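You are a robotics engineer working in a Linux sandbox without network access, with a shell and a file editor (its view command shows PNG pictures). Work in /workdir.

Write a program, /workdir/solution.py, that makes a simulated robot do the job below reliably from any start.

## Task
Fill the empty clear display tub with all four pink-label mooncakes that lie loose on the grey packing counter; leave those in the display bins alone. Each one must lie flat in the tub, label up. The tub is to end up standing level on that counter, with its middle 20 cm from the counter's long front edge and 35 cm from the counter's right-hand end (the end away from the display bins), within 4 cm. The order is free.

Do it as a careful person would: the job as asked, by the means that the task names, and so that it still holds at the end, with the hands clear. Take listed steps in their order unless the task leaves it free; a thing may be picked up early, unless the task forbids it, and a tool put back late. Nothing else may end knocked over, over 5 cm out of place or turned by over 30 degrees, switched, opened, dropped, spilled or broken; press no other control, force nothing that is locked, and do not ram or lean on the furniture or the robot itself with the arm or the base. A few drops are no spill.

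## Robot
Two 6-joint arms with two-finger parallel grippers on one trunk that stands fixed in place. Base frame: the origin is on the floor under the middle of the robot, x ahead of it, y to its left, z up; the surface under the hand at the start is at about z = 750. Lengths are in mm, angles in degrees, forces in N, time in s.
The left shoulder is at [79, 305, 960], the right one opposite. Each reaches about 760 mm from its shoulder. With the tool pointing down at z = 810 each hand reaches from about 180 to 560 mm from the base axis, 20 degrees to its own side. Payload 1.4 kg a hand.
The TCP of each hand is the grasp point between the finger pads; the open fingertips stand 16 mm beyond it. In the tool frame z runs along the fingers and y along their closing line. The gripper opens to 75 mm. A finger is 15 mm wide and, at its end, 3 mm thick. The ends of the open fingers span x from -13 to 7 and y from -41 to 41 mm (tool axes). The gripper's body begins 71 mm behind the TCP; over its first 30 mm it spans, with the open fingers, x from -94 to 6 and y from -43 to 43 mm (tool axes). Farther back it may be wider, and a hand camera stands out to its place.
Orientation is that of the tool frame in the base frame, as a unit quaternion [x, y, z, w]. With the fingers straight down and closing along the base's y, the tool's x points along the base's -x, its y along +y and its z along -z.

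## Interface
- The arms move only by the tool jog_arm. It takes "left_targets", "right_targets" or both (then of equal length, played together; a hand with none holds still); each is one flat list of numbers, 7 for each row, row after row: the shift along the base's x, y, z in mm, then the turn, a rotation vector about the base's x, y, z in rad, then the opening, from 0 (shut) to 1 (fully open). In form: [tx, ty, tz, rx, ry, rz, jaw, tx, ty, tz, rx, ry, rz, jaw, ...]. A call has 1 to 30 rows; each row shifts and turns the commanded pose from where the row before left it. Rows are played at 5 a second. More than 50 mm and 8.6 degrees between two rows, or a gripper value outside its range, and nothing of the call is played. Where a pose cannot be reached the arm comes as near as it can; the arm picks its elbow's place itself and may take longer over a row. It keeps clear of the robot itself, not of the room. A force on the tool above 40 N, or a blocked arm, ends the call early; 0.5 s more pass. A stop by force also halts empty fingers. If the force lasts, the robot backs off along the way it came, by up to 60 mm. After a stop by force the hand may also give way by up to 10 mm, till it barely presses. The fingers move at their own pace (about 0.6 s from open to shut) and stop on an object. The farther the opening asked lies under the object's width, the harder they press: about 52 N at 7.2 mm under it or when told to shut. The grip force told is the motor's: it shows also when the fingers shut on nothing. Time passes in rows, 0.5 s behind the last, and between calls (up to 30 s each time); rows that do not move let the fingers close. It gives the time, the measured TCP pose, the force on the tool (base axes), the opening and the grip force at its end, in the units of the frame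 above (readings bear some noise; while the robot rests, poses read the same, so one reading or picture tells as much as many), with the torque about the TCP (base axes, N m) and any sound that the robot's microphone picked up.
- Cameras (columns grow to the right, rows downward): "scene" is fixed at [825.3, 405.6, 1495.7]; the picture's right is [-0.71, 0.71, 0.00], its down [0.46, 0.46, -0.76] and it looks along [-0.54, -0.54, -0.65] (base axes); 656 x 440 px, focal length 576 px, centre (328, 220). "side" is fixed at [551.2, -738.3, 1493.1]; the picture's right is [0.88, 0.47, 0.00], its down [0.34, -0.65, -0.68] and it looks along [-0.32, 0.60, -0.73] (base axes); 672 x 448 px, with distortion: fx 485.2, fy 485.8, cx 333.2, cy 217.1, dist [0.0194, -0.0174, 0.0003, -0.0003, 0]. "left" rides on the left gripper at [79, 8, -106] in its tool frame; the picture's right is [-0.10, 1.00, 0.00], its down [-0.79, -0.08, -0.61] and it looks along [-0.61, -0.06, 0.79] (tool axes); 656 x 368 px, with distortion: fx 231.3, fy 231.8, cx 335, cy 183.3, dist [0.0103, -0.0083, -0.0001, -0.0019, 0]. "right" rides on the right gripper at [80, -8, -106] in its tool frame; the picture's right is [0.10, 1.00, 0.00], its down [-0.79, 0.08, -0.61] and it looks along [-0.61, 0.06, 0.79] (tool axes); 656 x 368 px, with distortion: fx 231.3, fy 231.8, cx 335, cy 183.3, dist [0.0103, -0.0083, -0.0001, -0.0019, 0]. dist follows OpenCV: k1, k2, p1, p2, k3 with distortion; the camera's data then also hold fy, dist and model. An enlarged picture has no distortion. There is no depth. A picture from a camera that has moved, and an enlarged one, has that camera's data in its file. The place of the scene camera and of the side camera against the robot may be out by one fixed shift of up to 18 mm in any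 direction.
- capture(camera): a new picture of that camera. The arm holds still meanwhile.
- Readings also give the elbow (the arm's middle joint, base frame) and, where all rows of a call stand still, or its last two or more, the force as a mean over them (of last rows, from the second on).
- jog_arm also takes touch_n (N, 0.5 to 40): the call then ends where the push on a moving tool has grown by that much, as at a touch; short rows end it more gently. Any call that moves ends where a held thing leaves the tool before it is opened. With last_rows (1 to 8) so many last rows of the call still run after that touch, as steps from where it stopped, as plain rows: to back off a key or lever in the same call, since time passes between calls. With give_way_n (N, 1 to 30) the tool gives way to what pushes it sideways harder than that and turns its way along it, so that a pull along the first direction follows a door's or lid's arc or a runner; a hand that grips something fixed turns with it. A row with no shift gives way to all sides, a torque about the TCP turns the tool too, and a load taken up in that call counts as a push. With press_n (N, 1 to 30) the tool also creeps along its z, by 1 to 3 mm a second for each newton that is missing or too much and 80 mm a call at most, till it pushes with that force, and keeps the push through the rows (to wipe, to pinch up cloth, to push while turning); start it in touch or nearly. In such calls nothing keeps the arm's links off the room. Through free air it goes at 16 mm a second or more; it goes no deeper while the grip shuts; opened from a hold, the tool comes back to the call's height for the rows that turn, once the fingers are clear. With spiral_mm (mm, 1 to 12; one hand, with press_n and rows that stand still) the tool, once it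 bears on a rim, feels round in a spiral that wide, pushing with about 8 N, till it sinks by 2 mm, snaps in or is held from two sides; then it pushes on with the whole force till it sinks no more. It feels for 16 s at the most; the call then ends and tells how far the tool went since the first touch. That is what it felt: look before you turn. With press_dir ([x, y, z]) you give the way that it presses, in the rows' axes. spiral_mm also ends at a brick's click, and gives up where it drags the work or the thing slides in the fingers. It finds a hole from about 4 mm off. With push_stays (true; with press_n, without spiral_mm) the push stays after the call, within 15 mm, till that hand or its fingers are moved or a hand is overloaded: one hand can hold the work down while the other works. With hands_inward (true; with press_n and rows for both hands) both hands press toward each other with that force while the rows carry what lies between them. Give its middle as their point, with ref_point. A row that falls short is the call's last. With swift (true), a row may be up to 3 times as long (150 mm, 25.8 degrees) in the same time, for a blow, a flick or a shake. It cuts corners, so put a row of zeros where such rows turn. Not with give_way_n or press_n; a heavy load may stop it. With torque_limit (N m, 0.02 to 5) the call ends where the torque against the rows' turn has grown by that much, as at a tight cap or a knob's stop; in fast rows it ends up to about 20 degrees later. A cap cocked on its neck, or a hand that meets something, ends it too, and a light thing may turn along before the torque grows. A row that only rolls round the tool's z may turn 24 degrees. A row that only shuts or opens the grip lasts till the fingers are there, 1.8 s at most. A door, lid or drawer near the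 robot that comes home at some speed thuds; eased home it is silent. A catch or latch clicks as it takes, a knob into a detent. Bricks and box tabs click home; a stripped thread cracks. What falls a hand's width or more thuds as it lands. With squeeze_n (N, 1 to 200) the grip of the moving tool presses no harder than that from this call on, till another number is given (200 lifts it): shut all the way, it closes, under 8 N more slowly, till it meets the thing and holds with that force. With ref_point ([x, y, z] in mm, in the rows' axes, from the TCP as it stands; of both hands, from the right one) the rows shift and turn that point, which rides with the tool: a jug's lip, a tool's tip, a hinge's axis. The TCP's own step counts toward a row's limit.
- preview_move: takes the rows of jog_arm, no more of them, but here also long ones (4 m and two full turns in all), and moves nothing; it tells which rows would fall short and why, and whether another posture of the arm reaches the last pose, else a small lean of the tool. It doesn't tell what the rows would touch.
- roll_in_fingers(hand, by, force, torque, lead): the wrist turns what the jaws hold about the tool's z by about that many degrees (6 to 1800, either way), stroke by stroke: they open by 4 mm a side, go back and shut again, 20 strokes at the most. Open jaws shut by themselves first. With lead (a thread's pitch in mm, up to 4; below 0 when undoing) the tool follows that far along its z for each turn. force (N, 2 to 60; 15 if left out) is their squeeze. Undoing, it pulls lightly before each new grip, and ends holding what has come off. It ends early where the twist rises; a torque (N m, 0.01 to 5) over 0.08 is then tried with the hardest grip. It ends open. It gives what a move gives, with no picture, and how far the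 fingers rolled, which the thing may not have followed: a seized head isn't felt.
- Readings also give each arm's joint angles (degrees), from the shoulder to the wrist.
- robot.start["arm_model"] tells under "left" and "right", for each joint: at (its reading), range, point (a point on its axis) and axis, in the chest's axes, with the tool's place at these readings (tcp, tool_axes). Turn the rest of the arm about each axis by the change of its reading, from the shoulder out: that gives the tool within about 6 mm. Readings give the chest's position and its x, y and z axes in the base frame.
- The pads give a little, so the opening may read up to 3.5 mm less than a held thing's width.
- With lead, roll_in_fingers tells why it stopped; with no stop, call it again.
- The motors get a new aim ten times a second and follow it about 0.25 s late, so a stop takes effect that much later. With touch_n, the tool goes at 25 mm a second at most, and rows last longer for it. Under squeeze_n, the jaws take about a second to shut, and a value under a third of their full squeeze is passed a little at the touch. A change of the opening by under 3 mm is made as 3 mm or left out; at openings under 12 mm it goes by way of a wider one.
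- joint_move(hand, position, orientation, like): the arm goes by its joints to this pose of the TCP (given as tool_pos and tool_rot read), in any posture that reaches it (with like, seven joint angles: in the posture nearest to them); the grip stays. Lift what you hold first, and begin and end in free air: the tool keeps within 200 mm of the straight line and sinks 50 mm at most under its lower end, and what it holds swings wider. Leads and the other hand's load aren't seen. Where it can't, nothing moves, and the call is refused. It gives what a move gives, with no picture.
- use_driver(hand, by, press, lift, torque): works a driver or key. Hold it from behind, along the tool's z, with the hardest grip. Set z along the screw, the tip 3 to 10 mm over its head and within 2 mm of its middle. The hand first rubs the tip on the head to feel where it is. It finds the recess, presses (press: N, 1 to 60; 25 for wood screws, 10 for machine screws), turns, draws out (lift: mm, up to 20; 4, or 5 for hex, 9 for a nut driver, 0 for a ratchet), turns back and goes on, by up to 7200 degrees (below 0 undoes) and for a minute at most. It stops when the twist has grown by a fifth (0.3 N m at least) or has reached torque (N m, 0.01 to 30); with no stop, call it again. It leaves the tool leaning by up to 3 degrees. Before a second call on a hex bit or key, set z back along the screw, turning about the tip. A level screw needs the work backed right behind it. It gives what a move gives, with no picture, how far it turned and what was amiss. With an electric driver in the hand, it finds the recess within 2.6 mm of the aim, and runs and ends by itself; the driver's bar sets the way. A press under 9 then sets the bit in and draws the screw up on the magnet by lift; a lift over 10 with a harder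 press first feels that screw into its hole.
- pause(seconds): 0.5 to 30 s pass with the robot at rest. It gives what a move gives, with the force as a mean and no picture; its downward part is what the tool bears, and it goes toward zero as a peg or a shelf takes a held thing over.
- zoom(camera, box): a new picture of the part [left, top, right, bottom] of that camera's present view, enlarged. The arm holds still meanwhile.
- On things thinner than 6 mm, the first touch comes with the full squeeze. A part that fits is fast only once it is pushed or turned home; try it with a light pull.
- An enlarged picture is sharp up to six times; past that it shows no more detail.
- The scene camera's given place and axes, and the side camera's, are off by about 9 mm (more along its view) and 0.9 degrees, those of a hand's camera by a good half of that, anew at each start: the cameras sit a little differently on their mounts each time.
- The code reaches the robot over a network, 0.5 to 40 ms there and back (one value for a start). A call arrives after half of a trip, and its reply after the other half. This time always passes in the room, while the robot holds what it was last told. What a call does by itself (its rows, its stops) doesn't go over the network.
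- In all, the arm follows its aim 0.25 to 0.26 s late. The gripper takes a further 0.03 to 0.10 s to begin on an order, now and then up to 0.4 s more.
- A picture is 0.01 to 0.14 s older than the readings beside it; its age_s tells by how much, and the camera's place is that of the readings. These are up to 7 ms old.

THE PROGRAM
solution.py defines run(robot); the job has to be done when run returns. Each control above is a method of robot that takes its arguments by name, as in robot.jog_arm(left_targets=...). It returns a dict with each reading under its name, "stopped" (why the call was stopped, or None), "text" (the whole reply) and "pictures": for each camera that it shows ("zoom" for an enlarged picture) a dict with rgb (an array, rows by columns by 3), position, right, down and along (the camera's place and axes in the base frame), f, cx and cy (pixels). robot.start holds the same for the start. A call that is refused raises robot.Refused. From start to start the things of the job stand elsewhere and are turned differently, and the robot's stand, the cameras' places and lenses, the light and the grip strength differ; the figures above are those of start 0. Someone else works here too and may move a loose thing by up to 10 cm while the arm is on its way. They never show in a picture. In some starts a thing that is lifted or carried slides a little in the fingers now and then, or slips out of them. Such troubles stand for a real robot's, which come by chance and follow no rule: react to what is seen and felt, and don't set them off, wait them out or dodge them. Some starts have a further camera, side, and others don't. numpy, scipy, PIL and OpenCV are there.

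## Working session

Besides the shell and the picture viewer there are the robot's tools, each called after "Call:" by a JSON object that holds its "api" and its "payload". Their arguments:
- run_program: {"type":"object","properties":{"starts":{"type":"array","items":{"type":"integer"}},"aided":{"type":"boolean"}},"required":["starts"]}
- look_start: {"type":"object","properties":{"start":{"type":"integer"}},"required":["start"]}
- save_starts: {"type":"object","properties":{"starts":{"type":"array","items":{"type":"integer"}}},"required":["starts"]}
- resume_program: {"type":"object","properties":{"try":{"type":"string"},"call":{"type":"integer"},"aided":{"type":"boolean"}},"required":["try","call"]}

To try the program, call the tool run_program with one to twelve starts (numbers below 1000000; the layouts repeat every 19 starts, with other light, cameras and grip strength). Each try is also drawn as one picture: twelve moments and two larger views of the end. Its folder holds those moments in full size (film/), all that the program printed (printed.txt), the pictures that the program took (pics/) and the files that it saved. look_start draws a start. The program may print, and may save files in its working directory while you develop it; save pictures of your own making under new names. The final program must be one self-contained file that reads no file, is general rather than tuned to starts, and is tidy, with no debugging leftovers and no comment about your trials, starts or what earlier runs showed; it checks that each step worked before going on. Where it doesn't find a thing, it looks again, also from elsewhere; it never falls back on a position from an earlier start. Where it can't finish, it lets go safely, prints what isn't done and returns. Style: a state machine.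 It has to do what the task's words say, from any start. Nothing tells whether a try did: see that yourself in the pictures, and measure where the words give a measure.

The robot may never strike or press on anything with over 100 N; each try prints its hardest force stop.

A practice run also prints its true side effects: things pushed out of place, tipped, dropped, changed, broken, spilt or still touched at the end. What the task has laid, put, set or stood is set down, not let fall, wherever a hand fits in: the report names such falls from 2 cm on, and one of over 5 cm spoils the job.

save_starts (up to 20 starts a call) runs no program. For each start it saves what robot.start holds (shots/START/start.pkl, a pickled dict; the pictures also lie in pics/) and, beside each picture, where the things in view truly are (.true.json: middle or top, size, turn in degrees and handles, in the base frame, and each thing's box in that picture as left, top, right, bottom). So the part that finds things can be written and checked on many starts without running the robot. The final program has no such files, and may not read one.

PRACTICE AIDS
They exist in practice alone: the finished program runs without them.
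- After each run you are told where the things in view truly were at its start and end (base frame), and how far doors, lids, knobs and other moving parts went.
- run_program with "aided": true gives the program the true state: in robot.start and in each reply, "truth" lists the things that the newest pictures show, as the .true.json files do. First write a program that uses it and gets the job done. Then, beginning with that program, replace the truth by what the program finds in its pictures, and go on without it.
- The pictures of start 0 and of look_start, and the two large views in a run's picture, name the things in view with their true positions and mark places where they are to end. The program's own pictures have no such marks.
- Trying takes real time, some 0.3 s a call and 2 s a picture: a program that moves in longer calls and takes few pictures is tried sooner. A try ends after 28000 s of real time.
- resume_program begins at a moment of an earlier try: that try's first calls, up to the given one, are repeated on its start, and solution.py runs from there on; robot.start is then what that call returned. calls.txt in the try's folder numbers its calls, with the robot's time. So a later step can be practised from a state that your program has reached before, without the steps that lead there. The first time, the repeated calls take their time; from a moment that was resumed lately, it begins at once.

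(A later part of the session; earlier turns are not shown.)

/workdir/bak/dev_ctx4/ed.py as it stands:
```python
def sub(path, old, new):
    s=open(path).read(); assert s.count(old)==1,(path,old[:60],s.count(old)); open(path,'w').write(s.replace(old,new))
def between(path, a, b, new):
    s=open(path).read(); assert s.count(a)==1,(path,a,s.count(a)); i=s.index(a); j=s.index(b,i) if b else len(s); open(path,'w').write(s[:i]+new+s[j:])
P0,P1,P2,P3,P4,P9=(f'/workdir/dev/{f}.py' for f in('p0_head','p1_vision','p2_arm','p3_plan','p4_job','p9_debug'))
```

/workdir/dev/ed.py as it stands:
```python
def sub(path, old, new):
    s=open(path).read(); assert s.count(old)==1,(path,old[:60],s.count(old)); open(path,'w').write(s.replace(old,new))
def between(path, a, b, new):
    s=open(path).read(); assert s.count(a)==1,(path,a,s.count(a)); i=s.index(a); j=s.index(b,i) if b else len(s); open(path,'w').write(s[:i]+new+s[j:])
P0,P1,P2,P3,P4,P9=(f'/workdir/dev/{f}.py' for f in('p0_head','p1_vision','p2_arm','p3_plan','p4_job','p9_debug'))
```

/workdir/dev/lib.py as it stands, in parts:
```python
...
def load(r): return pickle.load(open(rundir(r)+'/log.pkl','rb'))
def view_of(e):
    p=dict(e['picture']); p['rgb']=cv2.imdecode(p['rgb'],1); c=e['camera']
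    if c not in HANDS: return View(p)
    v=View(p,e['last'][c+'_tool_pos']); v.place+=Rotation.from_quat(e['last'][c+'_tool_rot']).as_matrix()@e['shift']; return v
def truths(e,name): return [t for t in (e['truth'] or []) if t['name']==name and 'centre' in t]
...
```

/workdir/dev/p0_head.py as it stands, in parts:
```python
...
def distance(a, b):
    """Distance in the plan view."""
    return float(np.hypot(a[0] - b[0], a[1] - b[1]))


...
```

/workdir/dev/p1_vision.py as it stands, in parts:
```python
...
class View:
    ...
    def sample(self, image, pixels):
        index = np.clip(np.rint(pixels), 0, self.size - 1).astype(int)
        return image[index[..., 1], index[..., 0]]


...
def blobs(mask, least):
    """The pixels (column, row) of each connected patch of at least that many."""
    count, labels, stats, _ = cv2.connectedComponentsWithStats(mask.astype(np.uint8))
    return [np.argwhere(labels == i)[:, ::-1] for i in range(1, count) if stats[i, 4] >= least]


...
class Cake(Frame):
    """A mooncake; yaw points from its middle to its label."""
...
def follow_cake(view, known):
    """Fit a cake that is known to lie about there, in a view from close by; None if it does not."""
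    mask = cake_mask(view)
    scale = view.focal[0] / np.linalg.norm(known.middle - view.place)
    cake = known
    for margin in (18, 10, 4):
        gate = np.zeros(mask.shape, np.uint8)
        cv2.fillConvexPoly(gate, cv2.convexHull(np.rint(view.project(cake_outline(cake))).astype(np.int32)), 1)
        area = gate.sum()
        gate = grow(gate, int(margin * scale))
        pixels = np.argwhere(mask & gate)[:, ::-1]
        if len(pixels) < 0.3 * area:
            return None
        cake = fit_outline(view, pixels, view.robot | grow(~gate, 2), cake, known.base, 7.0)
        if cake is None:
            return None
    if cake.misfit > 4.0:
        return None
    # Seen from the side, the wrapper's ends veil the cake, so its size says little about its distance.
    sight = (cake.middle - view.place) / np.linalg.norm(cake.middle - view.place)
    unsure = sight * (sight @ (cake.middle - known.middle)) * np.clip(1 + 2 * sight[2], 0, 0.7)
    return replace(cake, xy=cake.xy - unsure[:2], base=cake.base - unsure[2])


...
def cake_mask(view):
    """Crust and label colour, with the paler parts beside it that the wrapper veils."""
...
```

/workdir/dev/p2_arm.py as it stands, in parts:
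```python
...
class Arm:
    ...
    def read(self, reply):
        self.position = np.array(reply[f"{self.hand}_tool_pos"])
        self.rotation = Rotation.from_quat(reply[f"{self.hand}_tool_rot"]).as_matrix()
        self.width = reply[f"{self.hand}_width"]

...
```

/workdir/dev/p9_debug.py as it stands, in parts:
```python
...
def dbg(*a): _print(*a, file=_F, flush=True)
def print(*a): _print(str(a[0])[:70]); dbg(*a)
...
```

View /workdir/tmp/a.png

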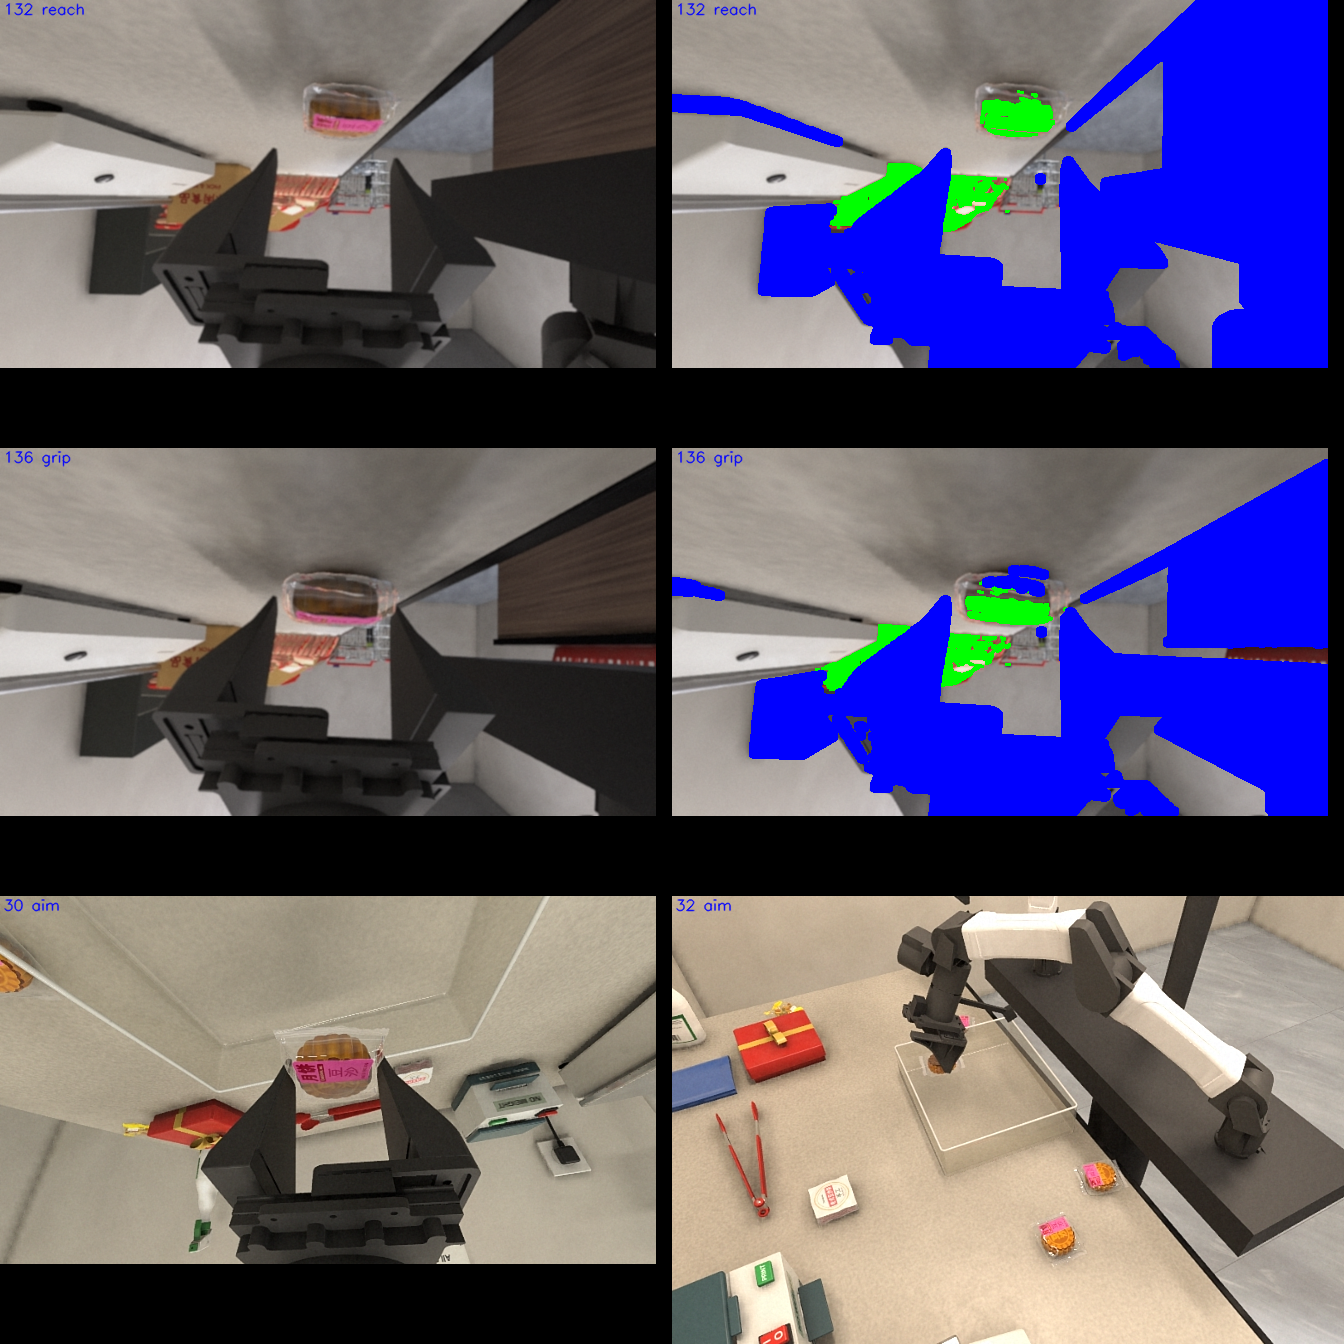

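```bash
cd /workdir && cat > dev/s_follow.py <<'EOF'
exec(open('/workdir/dev/lib.py').read())
num=lambda s: np.array([float(x) for x in re.findall(r'-?\d+\.?\d*',s)])
out=[]
for d in sorted(sum((glob.glob(f'/workdir/runs/{int(r):03d}_*') for r in sys.argv[1:]),[])):
    L=pickle.load(open(d+'/log.pkl','rb')); T=open(d+'/dbg.txt').read().split('\n')
    for l in T:
        if '] reach' in l:
            n=int(l[1:].split()[0]); x=num(l.split('reach')[1]); k=Cake(x[:2],x[2],x[3],x[4])
            E=[e for e in L if e['kind']=='cap' and e['n']>=n][:2]
            for e in E:
                if e['state'] not in('reach','grip'): continue
                t=min(truths(e,'mooncake'),key=lambda t:distance(t['centre'],k.xy))
                c=follow_cake(view_of(e),k); tilt=num(l.split('pick')[1])[1]
                out.append((d[-12:],e['n'],e['state'],tilt,None if c is None else np.r_[c.xy-k.xy,c.base-k.base,c.misfit]))
pickle.dump(out,open('/workdir/tmp/follow_new.pkl','wb'))
print(len(out),[o[:4] for o in out if o[4] is None])
import os
if os.path.exists('/workdir/tmp/follow_old.pkl'):
    for a,b in zip(pickle.load(open('/workdir/tmp/follow_old.pkl','rb')),out):
        if (a[4] is None)!=(b[4] is None) or a[4] is not None and np.abs(a[4]-b[4]).max()>1: print(a,b[4])
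EOF
rm -f tmp/follow_old.pkl; python3 dev/s_follow.py 17 18; cp tmp/follow_new.pkl tmp/follow_old.pkl
python3 - <<'EOF'
exec(open('/workdir/dev/ed.py').read())
sub(P1,'''    mask = cake_mask(view)
    scale = view.focal[0] / np.linalg.norm(known.middle - view.place)
''','''    patches = blobs(cake_mask(view), 1)
    scale = view.focal[0] / np.linalg.norm(known.middle - view.place)
''')
sub(P1,"gate = np.zeros(mask.shape, np.uint8)","gate = np.zeros(view.pink.shape, np.uint8)")
sub(P1,'''        pixels = np.argwhere(mask & gate)[:, ::-1]
        if len(pixels) < 0.3 * area:
            return None
''','''        own = [patch[inside] for patch in patches
               if (inside := view.sample(gate, patch)).mean() > 0.5 or inside.sum() > 0.5 * area]
        if sum(map(len, own)) < 0.3 * area:
            return None
        pixels = np.concatenate(own)
''')
EOF
python3 dev/s_follow.py 17 18
```

```text
162 [('s/018_start4', 136, 'grip', np.float64(50.0)), ('s/018_start4', 156, 'grip', np.float64(50.0))]
162 []
('s/018_start4', 136, 'grip', np.float64(50.0), None) [-1.2  2.4 -0.5  0.4]
('s/018_start4', 156, 'grip', np.float64(50.0), None) [-1.3  1.9 -0.8  0.5]
```

```bash
cd /workdir && ls && ls dev && wc -l dev/p*.py && cat mk.sh && cat dev/p0_head.py dev/p2_arm.py
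```

```text
bak
dev
mk.sh
mont.py
pics
runs
shots
solution.py
start0
summ.py
tile.py
tmp
c_shape.py
c_shape2.py
col.py
ed.py
exp_base.py
kin0.py
lib.py
meas.py
ortho.py
p0_head.py
p1_vision.py
p2_arm.py
p3_plan.py
p4_job.py
p9_debug.py
s_aim.py
s_aim2.py
s_drift.py
s_end.py
s_follow.py
s_joint.py
s_lag.py
s_lag2.py
s_turn.py
s_turn.sh
t_askew.py
t_plan.py
t_vis.py
truecam.py
v_aim.py
v_calls.py
v_caps.py
v_close.py
v_end.py
v_graze.py
v_held.py
x_floor.py
x_lib.py
x_rel.py
x_rise.py
   88 dev/p0_head.py
  503 dev/p1_vision.py
  166 dev/p2_arm.py
  275 dev/p3_plan.py
  514 dev/p4_job.py
   78 dev/p9_debug.py
 1624 total
#!/bin/bash
cd /workdir
cat dev/p0_head.py dev/p1_vision.py dev/p2_arm.py dev/p3_plan.py dev/p4_job.py > solution.py
if [ "$1" != final ]; then cat dev/p9_debug.py $2 >> solution.py; fi
python3 -c "import solution" && wc -l solution.py
"""Fill the clear display tub with the four loose mooncakes and stand it at its place.

The program is a state machine (class Job).  It maps the counter from all
cameras, steers each grip and each release by the hand's own camera, and
finally slides the tub to its place, measured from the counter's corner.
Lengths are in mm, angles in degrees, forces in N.
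"""
import copy
from dataclasses import dataclass, field, replace

import cv2
import numpy as np
from scipy.optimize import least_squares, linear_sum_assignment
from scipy.spatial import cKDTree
from scipy.spatial.transform import Rotation

# The job
CAKE_COUNT = 4
GOAL_FROM_FRONT = 200.0
GOAL_FROM_END = 350.0

# The things
TOP = 750.0                             # height of the counter
COUNTER_SIZE = np.array([760.0, 1550.0])
STRIP = 12.0                            # width of its black front strip
RIM_HALF = np.array([154.0, 131.5])     # half length and half width of the tub's rim
RIM_Z = TOP + 73.5
TUB_FLOOR = TOP + 4.0
CAKE_RINGS = [(25.6, 3.4), (26.6, 10.6), (24.6, 18.1)]     # its barrel: radius and height
CAKE_HEIGHT = 25.0                      # with the wrapper
WRAP_HALF = np.array([42.0, 30.5])      # half length and half width of the wrapper
LABEL_HALF = np.array([10.5, 22.3])
LABEL_HEIGHT = 20.5
LABEL_SHIFT = 15.0                      # from the cake's middle, along the wrapper

HANDS = ("left", "right")
UP = np.array([0.0, 0.0, 1.0])


# ---------------------------------------------------------------- geometry

def wrap(angle, period=360.0):
    """The equivalent angle nearest to zero."""
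    return (angle + period / 2) % period - period / 2


def heading(vector):
    return float(np.degrees(np.arctan2(vector[1], vector[0])))


def turn2(angle):
    c, s = np.cos(np.radians(angle)), np.sin(np.radians(angle))
    return np.array([[c, -s], [s, c]])


def turn3(degrees):
    return Rotation.from_rotvec(np.radians(degrees)).as_matrix()


def at_height(xy, z):
    xy = np.asarray(xy, float)
    return np.concatenate([xy[..., :2], np.zeros_like(xy[..., :1]) + z], -1)


def distance(a, b):
    """Distance in the plan view."""
    return float(np.hypot(a[0] - b[0], a[1] - b[1]))


@dataclass
class Frame:
    """A place and a turn in the plan view."""
    xy: np.ndarray
    yaw: float

    def world(self, local):
        return np.asarray(local, float) @ turn2(self.yaw).T + self.xy

    def local(self, world):
        return (np.asarray(world, float)[..., :2] - self.xy) @ turn2(self.yaw)


def box_distance(frame, half, points):
    """Signed plan distance of points from a rectangle's outline, negative inside."""
    over = np.abs(frame.local(points)) - half
    return np.linalg.norm(np.maximum(over, 0), axis=-1) + np.minimum(over.max(-1), 0)




# ---------------------------------------------------------------- the arms

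BASES = {"left": np.array([60.0, 300.0]), "right": np.array([60.0, -300.0])}
SHOULDER_Z, SHOULDER_OUT = 960.0, 20.0
UPPER_ARM, FOREARM, FOREARM_KINK, WRIST = 264.0, 252.2, 13.76, 74.0
TCP_FROM_WRIST = np.array([44.0, 0.0, 166.3])
JOINT_LIMITS = np.array([100.0, 118.0, 150.0, 88.0, 88.0, 118.0])
FULL_REACH = 512.0          # from shoulder to wrist; with a straighter elbow the arm moves erratically
BEAM, BEAM_HALF, BEAM_TOP = Frame(np.array([40.0, 0.0]), 0.0), np.array([122.0, 442.0]), 862.0
OPENING = 75.0


def orientation(yaw, tilt):
    """Tool axes: the jaws close level, the fingers lean from straight down toward yaw."""
    angles = np.stack(np.broadcast_arrays(yaw, 180.0 - np.asarray(tilt)), -1)
    return Rotation.from_euler("ZY", angles, degrees=True).as_matrix()


def joint_angles(hand, positions, rotations):
    """Swing, shoulder, elbow bend, wrist nod, wrist sideways and roll for poses of the tool.

    Also gives how much reach is left; where none is, the angles are those of the nearest pose.
    """
    wrist = positions - rotations @ TCP_FROM_WRIST - at_height(BASES[hand], SHOULDER_Z)
    swing = np.arctan2(wrist[:, 1], wrist[:, 0])
    in_plane = Rotation.from_rotvec(-swing[:, None] * UP).as_matrix() @ rotations
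    pitch = np.arctan2(in_plane[:, 0, 2], in_plane[:, 2, 2]) % (2 * np.pi)
    out = np.hypot(wrist[:, 0], wrist[:, 1]) - SHOULDER_OUT - WRIST * np.sin(pitch)
    up = wrist[:, 2] - WRIST * np.cos(pitch)
    reach = np.hypot(out, up)
    bend = np.arccos((np.clip(reach, 20, FULL_REACH) ** 2 - UPPER_ARM ** 2 - FOREARM ** 2) / (2 * UPPER_ARM * FOREARM))
    shoulder = np.arctan2(out, up) - np.arctan2(FOREARM * np.sin(bend), UPPER_ARM + FOREARM * np.cos(bend))
    angles = [swing, shoulder, bend, pitch - shoulder - bend - np.radians(FOREARM_KINK),
              np.arcsin(np.clip(in_plane[:, 1, 2], -1, 1)), np.arctan2(in_plane[:, 1, 0], in_plane[:, 1, 1])]
    return np.degrees(np.stack(angles, -1)), FULL_REACH - reach


def joint_slack(hand, positions, rotations):
    """Degrees left to the nearest joint limit, or mm of reach if these are fewer."""
    angles, reach_left = joint_angles(hand, positions, rotations)
    return np.minimum(np.min(JOINT_LIMITS - np.abs(angles), axis=1), reach_left)


def tool_poses(angles):
    """Positions (from the shoulder) and rotations of the tool for rows of joint angles."""
    axes = [UP, (0, 1, 0), (0, 1, 0), (0, 1, 0), (-1, 0, 0), UP]
    links = [(SHOULDER_OUT, 0, 0), UPPER_ARM * UP, FOREARM * UP, WRIST * UP, (0, 0, 0), TCP_FROM_WRIST]
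    positions, rotations = 0.0, np.eye(3)
    for angle, axis, link in zip((angles + [0, 0, 0, FOREARM_KINK, 0, 0]).T, axes, links):
        rotations = rotations @ turn3(np.outer(angle, axis))
        positions = positions + rotations @ link
    return positions, rotations


def joint_lag(reach):
    """How far friction holds each joint behind its aim, with the tool that far out."""
    return np.array([0.2, 0.05 + reach / 660, 0.35, 0.25, 0.3, 0.25])


@dataclass
class Pose:
    xyz: np.ndarray
    yaw: float
    tilt: float

    def moved(self, shift):
        return Pose(self.xyz + shift, self.yaw, self.tilt)


class Setback(Exception):
    """A step has not worked out."""


class Arm:
    """One arm with its gripper and camera.  Every move starts from where the tool reads."""

    def __init__(self, robot, hand):
        self.robot, self.hand = robot, hand
        self.base = BASES[hand]
        self.jaw = 1.0
        self.lead = np.zeros(6)
        self.camera_shift = np.zeros(3)
        self.read(robot.start)

    def read(self, reply):
        self.position = np.array(reply[f"{self.hand}_tool_pos"])
        self.rotation = Rotation.from_quat(reply[f"{self.hand}_tool_rot"]).as_matrix()
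        self.width = reply[f"{self.hand}_width"]

    @property
    def pose(self):
        yaw = wrap(heading(self.rotation[:, 1]) - 90)
        fingers = self.rotation[:, 2]
        return Pose(self.position, yaw, heading([-fingers[2], fingers[:2] @ turn2(yaw)[:, 0]]))

    def play(self, rows, **options):
        """Play rows of shift and turn."""
        for first in range(0, len(rows), 30):
            targets = [float(v) for row in rows[first:first + 30] for v in (*row, self.jaw)]
            reply = self.robot.jog_arm(**{f"{self.hand}_targets": targets}, **options)
            self.read(reply)
            if reply["stopped"]:
                raise Setback(reply["stopped"])

    def glide(self, goal, step=42.0):
        """Ease along a straight line to a pose, leading each joint by its lag."""
        start = self.pose
        way, turn = goal.xyz - start.xyz, np.array([goal.yaw - start.yaw, goal.tilt - start.tilt])
        count = int(np.pi / 2 * max(np.linalg.norm(way) / step, np.linalg.norm(turn) / 5.5)) + 1
        shares = (1 - np.cos(np.linspace(0, np.pi, count + 1))) / 2
        positions = start.xyz + shares[:, None] * way
        rotations = orientation(start.yaw + shares * turn[0], start.tilt + shares * turn[1])
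        rotations[0] = self.rotation
        angles, _ = joint_angles(self.hand, positions, rotations)
        leads = [self.lead]
        for position, change in zip(positions[1:], np.diff(angles, axis=0)):
            lag = joint_lag(distance(position, self.base))
            leads.append(np.clip(leads[-1] + 4 * change, -lag, lag))
        self.lead = leads[-1]
        positions, rotations = tool_poses(angles + leads)
        turns = Rotation.from_matrix(rotations[1:] @ rotations[:-1].transpose(0, 2, 1))
        self.play(np.c_[np.diff(positions, axis=0), turns.as_rotvec()])

    def move(self, goal, within=20.0, step=42.0):
        """Go to a pose, and make up for the joints' give until the tool reads near enough."""
        for _ in range(3):
            self.glide(goal, step)
            if np.linalg.norm(goal.xyz - self.position) < within:
                return
        if np.linalg.norm(goal.xyz - self.position) > within + 12:
            raise Setback(f"the {self.hand} arm does not get to {goal.xyz.round()}")

    def descend(self, goal, stage=14.0):
        """Go down to a pose in stages, each making up for the drift of the last.

        Ends where the tool is held up; gives the height still missing.
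        """
        slope = (self.position - goal.xyz) / max(self.position[2] - goal.xyz[2], 12.0)
        stalled = 0.0
        while (missing := self.position[2] - goal.xyz[2]) > 2 and stalled < 14:
            before, down = self.position[2], min(missing, stage)
            self.glide(goal.moved((missing - down) * slope), 14.0)
            stalled += max(down - (before - self.position[2]), 1.0)
        return missing

    def touch_down(self, lowest):
        """Creep down to that height; where the tool no longer follows, ease off and stop."""
        heights = [self.position[2]]
        while heights[-1] > lowest:
            self.play([(0, 0, -1.6, 0, 0, 0)] * 2)
            heights.append(self.position[2])
            if len(heights) > 2 and heights[-3] - heights[-1] < 2.2:
                self.play([(0, 0, 5.0, 0, 0, 0)])
                return

    def grip(self, opening, force):
        """Move the fingers toward an opening, pressing no harder than the force."""
        self.jaw = opening / OPENING
        self.play(np.zeros((7, 6)), squeeze_n=force)

    def look(self):
        view = View(self.robot.capture(camera=self.hand)["pictures"][self.hand], self.position)
        view.place += self.rotation @ self.camera_shift
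        return view
```

```bash
cd /workdir && cat dev/p4_job.py
```

```text
# ---------------------------------------------------------------- the job

PARKED = {"left": Pose(np.array([215.0, 480.0, 1000.0]), 0.0, 0.0),
          "right": Pose(np.array([200.0, -480.0, 1005.0]), 0.0, 0.0)}
CAKE_SQUEEZE, TUB_SQUEEZE = 4.0, 18.0
TUB_TOLERANCE = 12.0
MOST_TRIES = 7          # at one cake's place
MOST_SEARCHES = 3
MOST_SETBACKS, MOST_STEPS = 24, 400


def carried_over(thing, old, new):
    """A thing that lies to the new frame as the given one lies to the old."""
    return replace(thing, xy=new.world(old.local(thing.xy)), yaw=thing.yaw + new.yaw - old.yaw)


def facing_like(tub, other):
    """The same tub, described with the one of its two yaws that is nearer to the other's."""
    return Frame(tub.xy, other.yaw + wrap(tub.yaw - other.yaw, 180))


def distinct(cakes):
    """The surest sighting of each cake."""
    kept = []
    for cake in sorted(cakes, key=lambda cake: (not cake.label_up, cake.doubt)):
        if all(distance(cake.xy, other.xy) > 40 for other in kept):
            kept.append(cake)
    return kept


class Job:
    """The state machine.  Each state does one step, checks it and gives the next state.

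    For each cake:  survey -> choose -> inspect -> reach -> grip -> carry -> aim -> set_down.
    One that lies crosswise to every good grip first gets:  ... -> reach -> turn.
    Then the tub:   survey -> choose -> measure -> take_tub -> slide_tub, until measure leads to finish.
    A step that fails leads through recover to a new survey.
    """

    def __init__(self, robot):
        self.robot = robot
        self.arms = {hand: Arm(robot, hand) for hand in HANDS}
        self.fixed_cameras = [name for name in robot.start["pictures"] if name not in HANDS]
        self.arm = self.arms["right"]       # the one at work
        self.map = None                     # Surroundings: the tub and all cakes not in a hand
        self.counter = None                 # Frame at the counter's front right corner
        self.watch = None                   # a fixed camera, and the tub as it last showed there
        self.cake = None                    # the cake being fetched
        self.slot = None                    # its place in the tub; None to fetch it nearer first
        self.nearby = None                  # Surroundings of that cake
        self.pick = self.place = None       # the hand's poses for it
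        self.stroke = None                  # the way of the fingertips, if it has to be turned first
        self.holding = False
        self.tub_shift = None               # what remains of the tub's way
        self.tried, self.failed = [], []    # places of cakes gone for; poses that have not worked
        self.searches = self.setbacks = 0

    def run(self):
        state = self.prepare
        for _ in range(MOST_STEPS):
            try:
                state = state()
            except (Setback, self.robot.Refused) as trouble:
                print(f"{state.__name__}: {trouble}")
                self.setbacks += 1
                if self.setbacks > MOST_SETBACKS:
                    break
                state = self.recover
            if state is None:
                return
        self.give_up()

    # ------------------------------------------------------------ helpers

    def park(self, arm):
        if np.linalg.norm(arm.position - PARKED[arm.hand].xyz) > 30:
            self.rise(arm)
            arm.move(PARKED[arm.hand])

    def entry(self, pose):
        return entry_way(self.map, pose.xyz[:2], pose.yaw, pose.tilt)

    def rise(self, arm):
        """Up out of whatever the hand is in, then to the travel height."""
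        pose = arm.pose
        if pose.xyz[2] < TRAVEL_Z - 25:
            way = self.entry(pose)
            share = (TOP + GRIP_HEIGHT + way[2] + 4 - pose.xyz[2]) / way[2]
            if share > 0.2:
                arm.move(pose.moved(share * way), step=20.0)
            arm.move(over(arm.hand, arm.pose), step=30.0)

    def work_with(self, hand):
        self.arm = self.arms[hand]
        for arm in self.arms.values():
            if arm is not self.arm:
                self.park(arm)

    def on_counter(self, xy, margin=0.0):
        local = self.counter.local(xy)
        return np.all((local > margin) & (local < COUNTER_SIZE - margin), axis=-1)

    def lies_well(self, cake):
        """In the tub, label up, and clear of the others' wrappers, so flat on its floor."""
        return (self.map.in_tub(cake.xy) and cake.label_up
                and all(wrapper_gap(cake, other) > 2 for other in self.map.without(cake).cakes))

    def in_the_way(self, cake):
        """In the middle of the tub, while others have yet to come in."""
        return (self.map.room_in_quarter(cake)[0].min() < -12
                and not all(self.map.in_tub(other.xy) for other in self.map.cakes))

    def tries_at(self, cake):
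        return sum(distance(cake.xy, xy) < 35 for xy in self.tried)

    def fixed_view(self, name):
        return View(self.robot.capture(camera=name)["pictures"][name])

    def move_tub_in_map(self, tub):
        cakes = [carried_over(c, self.map.tub, tub) if self.map.in_tub(c.xy) else c for c in self.map.cakes]
        self.map = replace(self.map, tub=tub, cakes=cakes)

    def tub_stays(self):
        """Whether the tub stands where a fixed camera last saw it; None if that camera cannot tell.

        If it has been moved, the map follows it.
        """
        if self.watch is None:
            return None
        name, before = self.watch
        sight = find_tub(self.fixed_view(name), before)
        if sight is None or np.sum(sight.sides > 60) < 3:
            return None
        if distance(sight.tub.xy, before.xy) < 15:
            return True
        self.watch = name, sight.tub
        self.move_tub_in_map(carried_over(self.map.tub, before, sight.tub))
        return False

    def see_tub(self, needed=True):
        """Bring the map's tub to where the hand's camera shows it, a little way off at most."""
        sight = find_tub(self.arm.look(), self.map.tub, 30.0)
        if sight is not None:
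            self.move_tub_in_map(sight.tub)
        elif needed:
            raise Setback("the tub does not show where it was")
        return sight

    def see_cake(self, view, within, leeway):
        """The cake that shows nearest to the one being fetched, and all that show."""
        seen = find_cakes(view, TUB_FLOOR if self.map.in_tub(self.cake.xy) else TOP, leeway)
        cake = min(seen, key=lambda c: distance(c.xy, self.cake.xy), default=None)
        if cake is None or distance(cake.xy, self.cake.xy) > within:
            raise Setback("the cake does not show where it was")
        return cake, seen

    def check_hold(self):
        if self.arm.width < 30:
            raise Setback("the cake is not in the fingers")

    def put_down(self, pose):
        """Lower the held cake until it rests there, and open the fingers."""
        arm = self.arm
        arm.move(pose.moved(self.entry(pose)), within=4, step=25.0)
        self.check_hold()
        if arm.descend(pose.moved(14 * UP), 25.0) > 10:
            raise Setback("the hand is held up on its way down")
        arm.touch_down(pose.xyz[2] - 16)
        arm.grip(OPENING, CAKE_SQUEEZE)
        self.holding = False

    # ------------------------------------------------------------ getting to know the counter

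    def prepare(self):
        """Move the hands aside, and find where their cameras sit by the fingertips in view."""
        for hand, arm in self.arms.items():
            views = [View(self.robot.start["pictures"][hand], arm.position)]
            arm.move(PARKED[hand])
            shift = camera_shift(views + [arm.look()], arm.position, arm.rotation, arm.width)
            if shift is not None:
                arm.camera_shift = shift
        return self.survey

    def survey(self):
        """Map the tub, the counter and the cakes, each as it lies to the tub."""
        for arm in self.arms.values():
            self.park(arm)
        fixed = {name: sight for name in self.fixed_cameras if (sight := find_tub(self.fixed_view(name)))}
        best = max(fixed, key=lambda name: fixed[name].score, default=None)
        self.watch = (best, fixed[best].tub) if fixed else None
        rough = fixed[best].tub if fixed else self.search_tub()
        self.work_with(min(HANDS, key=lambda hand: distance(BASES[hand], rough.xy)))
        self.arm.move(look_pose(self.arm.hand, rough.xy, 390.0))
        close = find_tub(self.arm.look(), rough, 70.0)
        if close is None:
            raise Setback("the tub does not show in the hand's camera")
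        pivot = self.arm.position[:2]
        tub = Frame(pivot + turn2(rough.yaw - close.tub.yaw) @ (close.tub.xy - pivot), rough.yaw)
        sights = [s for s in (*fixed.values(), close) if distance(s.tub.xy, tub.xy) < 80]
        self.map = Surroundings(tub, [], self.failed)
        if self.counter is None:
            self.counter = self.search_counter(sights)
        self.add_cakes([carried_over(cake, facing_like(sight.tub, tub), tub)
                        for sight in sights for cake in find_cakes(sight.view, TOP + 1, 3.0)])
        return self.choose if self.all_found() or self.searches >= MOST_SEARCHES else self.search_cakes

    def all_found(self):
        return sum(cake.label_up for cake in self.map.cakes) == CAKE_COUNT

    def add_cakes(self, sightings):
        sightings = [c for c in sightings if self.on_counter(c.xy, -20) and (c.label_up or self.tries_at(c) < 3)]
        self.map.cakes = distinct(self.map.cakes + sightings)[:CAKE_COUNT]

    def sweep(self):
        """Views of the counter from the hands, one place after the other."""
        for hand, places in (("right", [(420, -520), (420, -250), (560, -80)]),
                             ("left", [(400, 60), (620, 180), (420, 330), (380, 560)])):
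            self.work_with(hand)
            for xy in places:
                self.arm.move(look_pose(hand, np.array(xy, float), 380.0))
                yield self.arm.look()

    def search_tub(self):
        for view in self.sweep():
            sight = find_tub(view)
            if sight is not None and np.sum(sight.sides > 80) >= 3:
                return sight.tub
        raise Setback("the tub shows nowhere")

    def search_cakes(self):
        for view in self.sweep():
            self.add_cakes(find_cakes(view, TOP + 1))
            if self.all_found():
                return self.choose
        self.searches += 1
        return self.choose

    def search_counter(self, sights):
        """The corner from the right hand's camera, the run of the front edge from a fixed one."""
        self.work_with("right")
        for shift in ((0, 0, 0), (-20, -130, 0), (50, 100, 0), (0, -230, -20)):
            self.arm.move(PARKED["right"].moved(shift))
            found = find_counter(self.arm.look(), self.arm.position[:2] + (230, 100))
            if found is not None and found[1]:
                break
        else:
            raise Setback("the counter's corner does not show")
        corner = found[0]
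        for sight in sights:
            found = None if sight.view.on_hand else find_counter(sight.view, sight.tub.xy)
            if found is not None:
                edge = carried_over(found[0], facing_like(sight.tub, self.map.tub), self.map.tub)
                across, along = edge.local(corner.xy)
                if abs(across) < 60:
                    return Frame(edge.world([0.0, along]), edge.yaw)
        return corner

    # ------------------------------------------------------------ the cakes

    def choose(self):
        """The next cake, hand and slot; with none left that can be fetched, on to the tub."""
        loose = [c for c in self.map.cakes
                 if (not self.lies_well(c) or self.in_the_way(c)) and self.tries_at(c) < MOST_TRIES]
        move = choose_move(loose, self.map) if loose else None
        if move is None:
            return self.measure
        self.cake, hand, self.slot = move
        self.tried.append(self.cake.xy)
        self.work_with(hand)
        return self.inspect

    def plan_pick(self):
        """The grip that suits the cake's slot best, or the stroke that turns the cake for it."""
        hand = self.arm.hand
        options = pick_options(hand, self.cake, self.nearby)
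        cost, self.pick = options.best()
        if cost >= BARRED:
            raise Setback("the cake lies out of this hand's reach")
        if self.slot is not None:
            direct, pick = transfer(options, place_options(hand, self.slot, self.map))
            if direct < cost + RELAY_COST:
                self.pick = pick
        turn, self.stroke = wrap(self.pick.yaw - self.cake.yaw, 180), None
        if abs(turn) > MOST_ASKEW:
            cost, way, pose = plan_stroke(hand, self.cake, turn, self.nearby)
            if cost < BARRED:
                self.stroke, self.pick = way, pose

    def inspect(self):
        """Look at the cake and at what stands round it, and choose the grip."""
        self.arm.move(look_pose(self.arm.hand, self.cake.xy))
        view = self.arm.look()
        cake, seen = self.see_cake(view, 60, 2.0)
        self.map = self.map.without(self.cake)
        clutter = find_clutter(view, self.map.tub, seen + self.map.cakes)
        unseen = [c for c in self.map.cakes if all(distance(c.xy, s.xy) > 55 for s in seen)]
        self.cake = cake
        self.nearby = replace(self.map, cakes=seen + unseen, clutter=clutter[self.on_counter(clutter, 55)])
        self.plan_pick()
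        return self.reach

    def reach(self):
        """Steer the open fingers to just short of the cake by the hand's camera."""
        arm = self.arm
        arm.move(over(arm.hand, self.pick.moved(self.entry(self.pick))), within=10)
        cake, _ = self.see_cake(arm.look(), 45, 4.0)
        drift = cake.xy - self.cake.xy
        others = [replace(c, xy=c.xy + drift) for c in self.nearby.without(self.cake).cakes]
        self.cake, self.nearby = cake, replace(self.nearby, cakes=others, clutter=self.nearby.clutter + drift)
        self.plan_pick()
        way = self.entry(self.pick)
        arm.move(over(arm.hand, self.pick.moved(way)), within=15)
        for _ in range(4):
            arm.move(self.pick.moved(way * (1 + 22 / way[2])), within=8, step=25.0)
            arm.descend(self.pick.moved(way), 22.0)
            ahead, aside, _ = self.follow(way)
            if abs(ahead) < 12 and abs(aside) < 10:
                return self.grip if self.stroke is None else self.turn
        raise Setback("the hand does not settle over the cake")

    def follow(self, way):
        """See the cake from close by; gives how far ahead, aside and up the place is that lies that way from the grip."""
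        cake = follow_cake(self.arm.look(), self.cake)
        if cake is None:
            raise Setback("the cake does not show before the fingers")
        self.cake = cake
        self.pick = grip_pose(self.arm.hand, cake, self.pick.yaw, self.pick.tilt)
        return (self.pick.xyz + way - self.arm.position) @ turn3(self.pick.yaw * UP)

    def turn(self):
        """Push one end of the cake round with the shut fingertips; the next survey shows how it lies then."""
        arm, way = self.arm, self.entry(self.pick)
        first, *rest = [replace(self.pick, xyz=xyz)
                        for xyz in stroke_positions(self.cake, self.stroke, self.pick.yaw, self.pick.tilt)]
        arm.move(self.pick.moved(way + 6 * UP), within=6, step=25.0)
        arm.grip(0.0, CAKE_SQUEEZE)
        arm.move(first.moved(way[2] * UP), within=4, step=25.0)
        if arm.descend(first, 12.0) > 8:
            raise Setback("the hand is held up on its way down")
        for pose in rest:
            arm.glide(pose, 14.0)
        arm.move(arm.pose.moved((way[2] + 6) * UP), step=20.0)
        arm.grip(OPENING, CAKE_SQUEEZE)
        return self.survey

    def grip(self):
        """Pass the fingers down beside the cake, see that it lies between them, and close them."""
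        arm, way = self.arm, self.entry(self.pick)
        self.failed.append(self.pick)
        arm.move(self.pick.moved(way * 26 / way[2]), within=3.5, step=14.0)
        arm.descend(self.pick.moved(way * 2 / way[2]), 12.0)
        for _ in range(3):
            ahead, aside, up = self.follow(np.zeros(3))
            if abs(aside) > 9 or up < -14:
                raise Setback("the fingers have not passed beside the cake")
            if abs(ahead) < 5 and -2.5 < up < 4:
                break
            arm.glide(self.pick, 14.0)
        self.holding = True
        arm.grip(0.0, CAKE_SQUEEZE)
        self.check_hold()
        self.failed.pop()
        return self.carry

    def plan_place(self):
        """The best pose in the tub, by choice in the quarter that was meant; failing that, at a free place."""
        def best(places):
            ways = [(*options.best(tipping_cost(TILTS - self.pick.tilt) + extra), options.xy) for options, extra in places]
            return min(ways, key=lambda way: way[0], default=(BARRED,))

        way = best((options, 10 * (self.slot is not None and distance(options.xy, self.slot) > 60))
                   for quarter in tub_options(self.arm.hand, self.map) for options in quarter)
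        if way[0] > 1.5 * RELAY_COST:
            spots = relay_spots(replace(self.map, clutter=self.nearby.clutter), self.counter)[:25]
            relay = best((place_options(self.arm.hand, xy, self.map), 1.5 * RELAY_COST + rank / 2)
                         for rank, xy in enumerate(spots))
            way = relay if relay[0] < way[0] else way
        if way[0] >= BARRED:
            raise Setback("there is no place for the cake")
        _, self.place, self.slot = way

    def carry(self):
        self.rise(self.arm)
        self.check_hold()
        self.plan_place()
        self.arm.move(over(self.arm.hand, self.place), step=35.0)
        self.check_hold()
        return self.aim if self.map.in_tub(self.slot) else self.set_down

    def aim(self):
        """Bring the cake to just above its slot, as the hand's camera shows the tub."""
        stays = self.tub_stays()
        if stays is False:
            return self.carry
        old = self.map.tub
        self.see_tub(needed=not stays)
        slot = self.map.tub.world(old.local(self.slot))
        self.place, self.slot = self.place.moved(at_height(slot - self.slot, 0.0)), slot
        self.arm.move(self.place.moved(self.entry(self.place)), within=4, step=25.0)
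        return self.carry if self.tub_stays() is False else self.set_down

    def set_down(self):
        self.failed.append(self.place)
        self.put_down(self.place)
        self.failed.pop()
        return self.survey

    # ------------------------------------------------------------ the tub

    def way_to_goal(self):
        return self.counter.world([GOAL_FROM_FRONT, GOAL_FROM_END]) - self.map.tub.xy

    def measure(self):
        """See how far the tub stands from its place, with it and the corner in one picture."""
        self.tub_shift = self.way_to_goal()
        if np.linalg.norm(self.tub_shift) > 70:
            return self.take_tub
        self.work_with("right")
        for spot in ((15, 260), (0, 200), (35, 310)):
            self.arm.move(Pose(at_height(self.counter.world(spot), PARKED["right"].xyz[2]), self.counter.yaw, 0.0))
            sight = self.see_tub()
            found = find_counter(sight.view, sight.tub.xy)
            if found is not None and found[1] and distance(found[0].xy, self.counter.xy) < 80:
                self.counter = found[0]
                self.tub_shift = self.way_to_goal()
                return self.take_tub if np.linalg.norm(self.tub_shift) > TUB_TOLERANCE else self.finish
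        self.counter = None
        raise Setback("the counter's corner does not show where it was")

    def wall_pose(self):
        """The right hand astride the middle of the tub's right-hand wall."""
        tub = self.map.tub
        middles = tub.world(np.r_[np.diag(RIM_HALF - 1), -np.diag(RIM_HALF - 1)])
        xyz = at_height(middles[middles[:, 1].argmin()], RIM_Z - 19)
        yaw = wrap(tub.yaw, 90)
        tilts = np.arange(10.0, 41.0, 5.0)
        slack = np.min([joint_slack("right", np.tile(xyz + shift, (len(tilts), 1)), orientation(yaw, tilts))
                        for shift in (60 * UP, at_height(self.tub_shift, 0.0))], axis=0)
        return Pose(xyz, yaw, tilts[np.argmax(np.minimum(slack, 20))])

    def take_tub(self):
        self.work_with("right")
        arm = self.arm
        arm.move(over("right", self.wall_pose()), within=10)
        self.see_tub()
        pose = self.wall_pose()
        arm.grip(55.0, TUB_SQUEEZE)
        arm.move(pose.moved(55 * UP), within=4, step=25.0)
        if self.tub_stays() is False:
            raise Setback("the tub has been moved")
        if arm.descend(pose, 20.0) > 10:
            raise Setback("the hand is held up on its way down")
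        arm.grip(0.0, TUB_SQUEEZE)
        if arm.width > 15:
            raise Setback("the fingers have met something else than the wall")
        return self.slide_tub

    def slide_tub(self):
        arm = self.arm
        arm.move(arm.pose.moved(at_height(self.tub_shift, 0.0)), within=5, step=18.0)
        arm.grip(55.0, TUB_SQUEEZE)
        arm.move(arm.pose.moved(55 * UP), step=20.0)
        arm.grip(OPENING, TUB_SQUEEZE)
        return self.survey

    # ------------------------------------------------------------ endings

    def report(self):
        left_out = CAKE_COUNT - (sum(map(self.lies_well, self.map.cakes)) if self.map else 0)
        placed = self.tub_shift is not None and np.linalg.norm(self.tub_shift) <= TUB_TOLERANCE
        if left_out:
            print(f"Not done: {left_out} of the {CAKE_COUNT} cakes not seen lying flat, label up, in the tub.")
        if not placed:
            print("Not done: the tub has not been seen at its place.")
        if placed and not left_out:
            print("Done: the four cakes lie in the tub, and it stands at its place.")

    def finish(self):
        for arm in self.arms.values():
            self.park(arm)
        self.report()

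    def let_go(self):
        """Put a cake that is still held back where it was, open the fingers and lift the hand clear."""
        arm = self.arm
        if self.holding:
            arm.grip(0.0, CAKE_SQUEEZE)
            if arm.width > 30:
                if distance(arm.position, self.pick.xyz) > 30:
                    self.rise(arm)
                    arm.move(over(arm.hand, self.pick), step=30.0)
                self.put_down(self.pick)
        self.holding = False
        arm.grip(OPENING, CAKE_SQUEEZE)
        self.rise(arm)

    def recover(self):
        self.let_go()
        return self.survey

    def give_up(self):
        try:
            self.let_go()
            for arm in self.arms.values():
                self.park(arm)
        except (Setback, self.robot.Refused) as trouble:
            print(f"give_up: {trouble}")
        self.report()


def run(robot):
    Job(robot).run()
```

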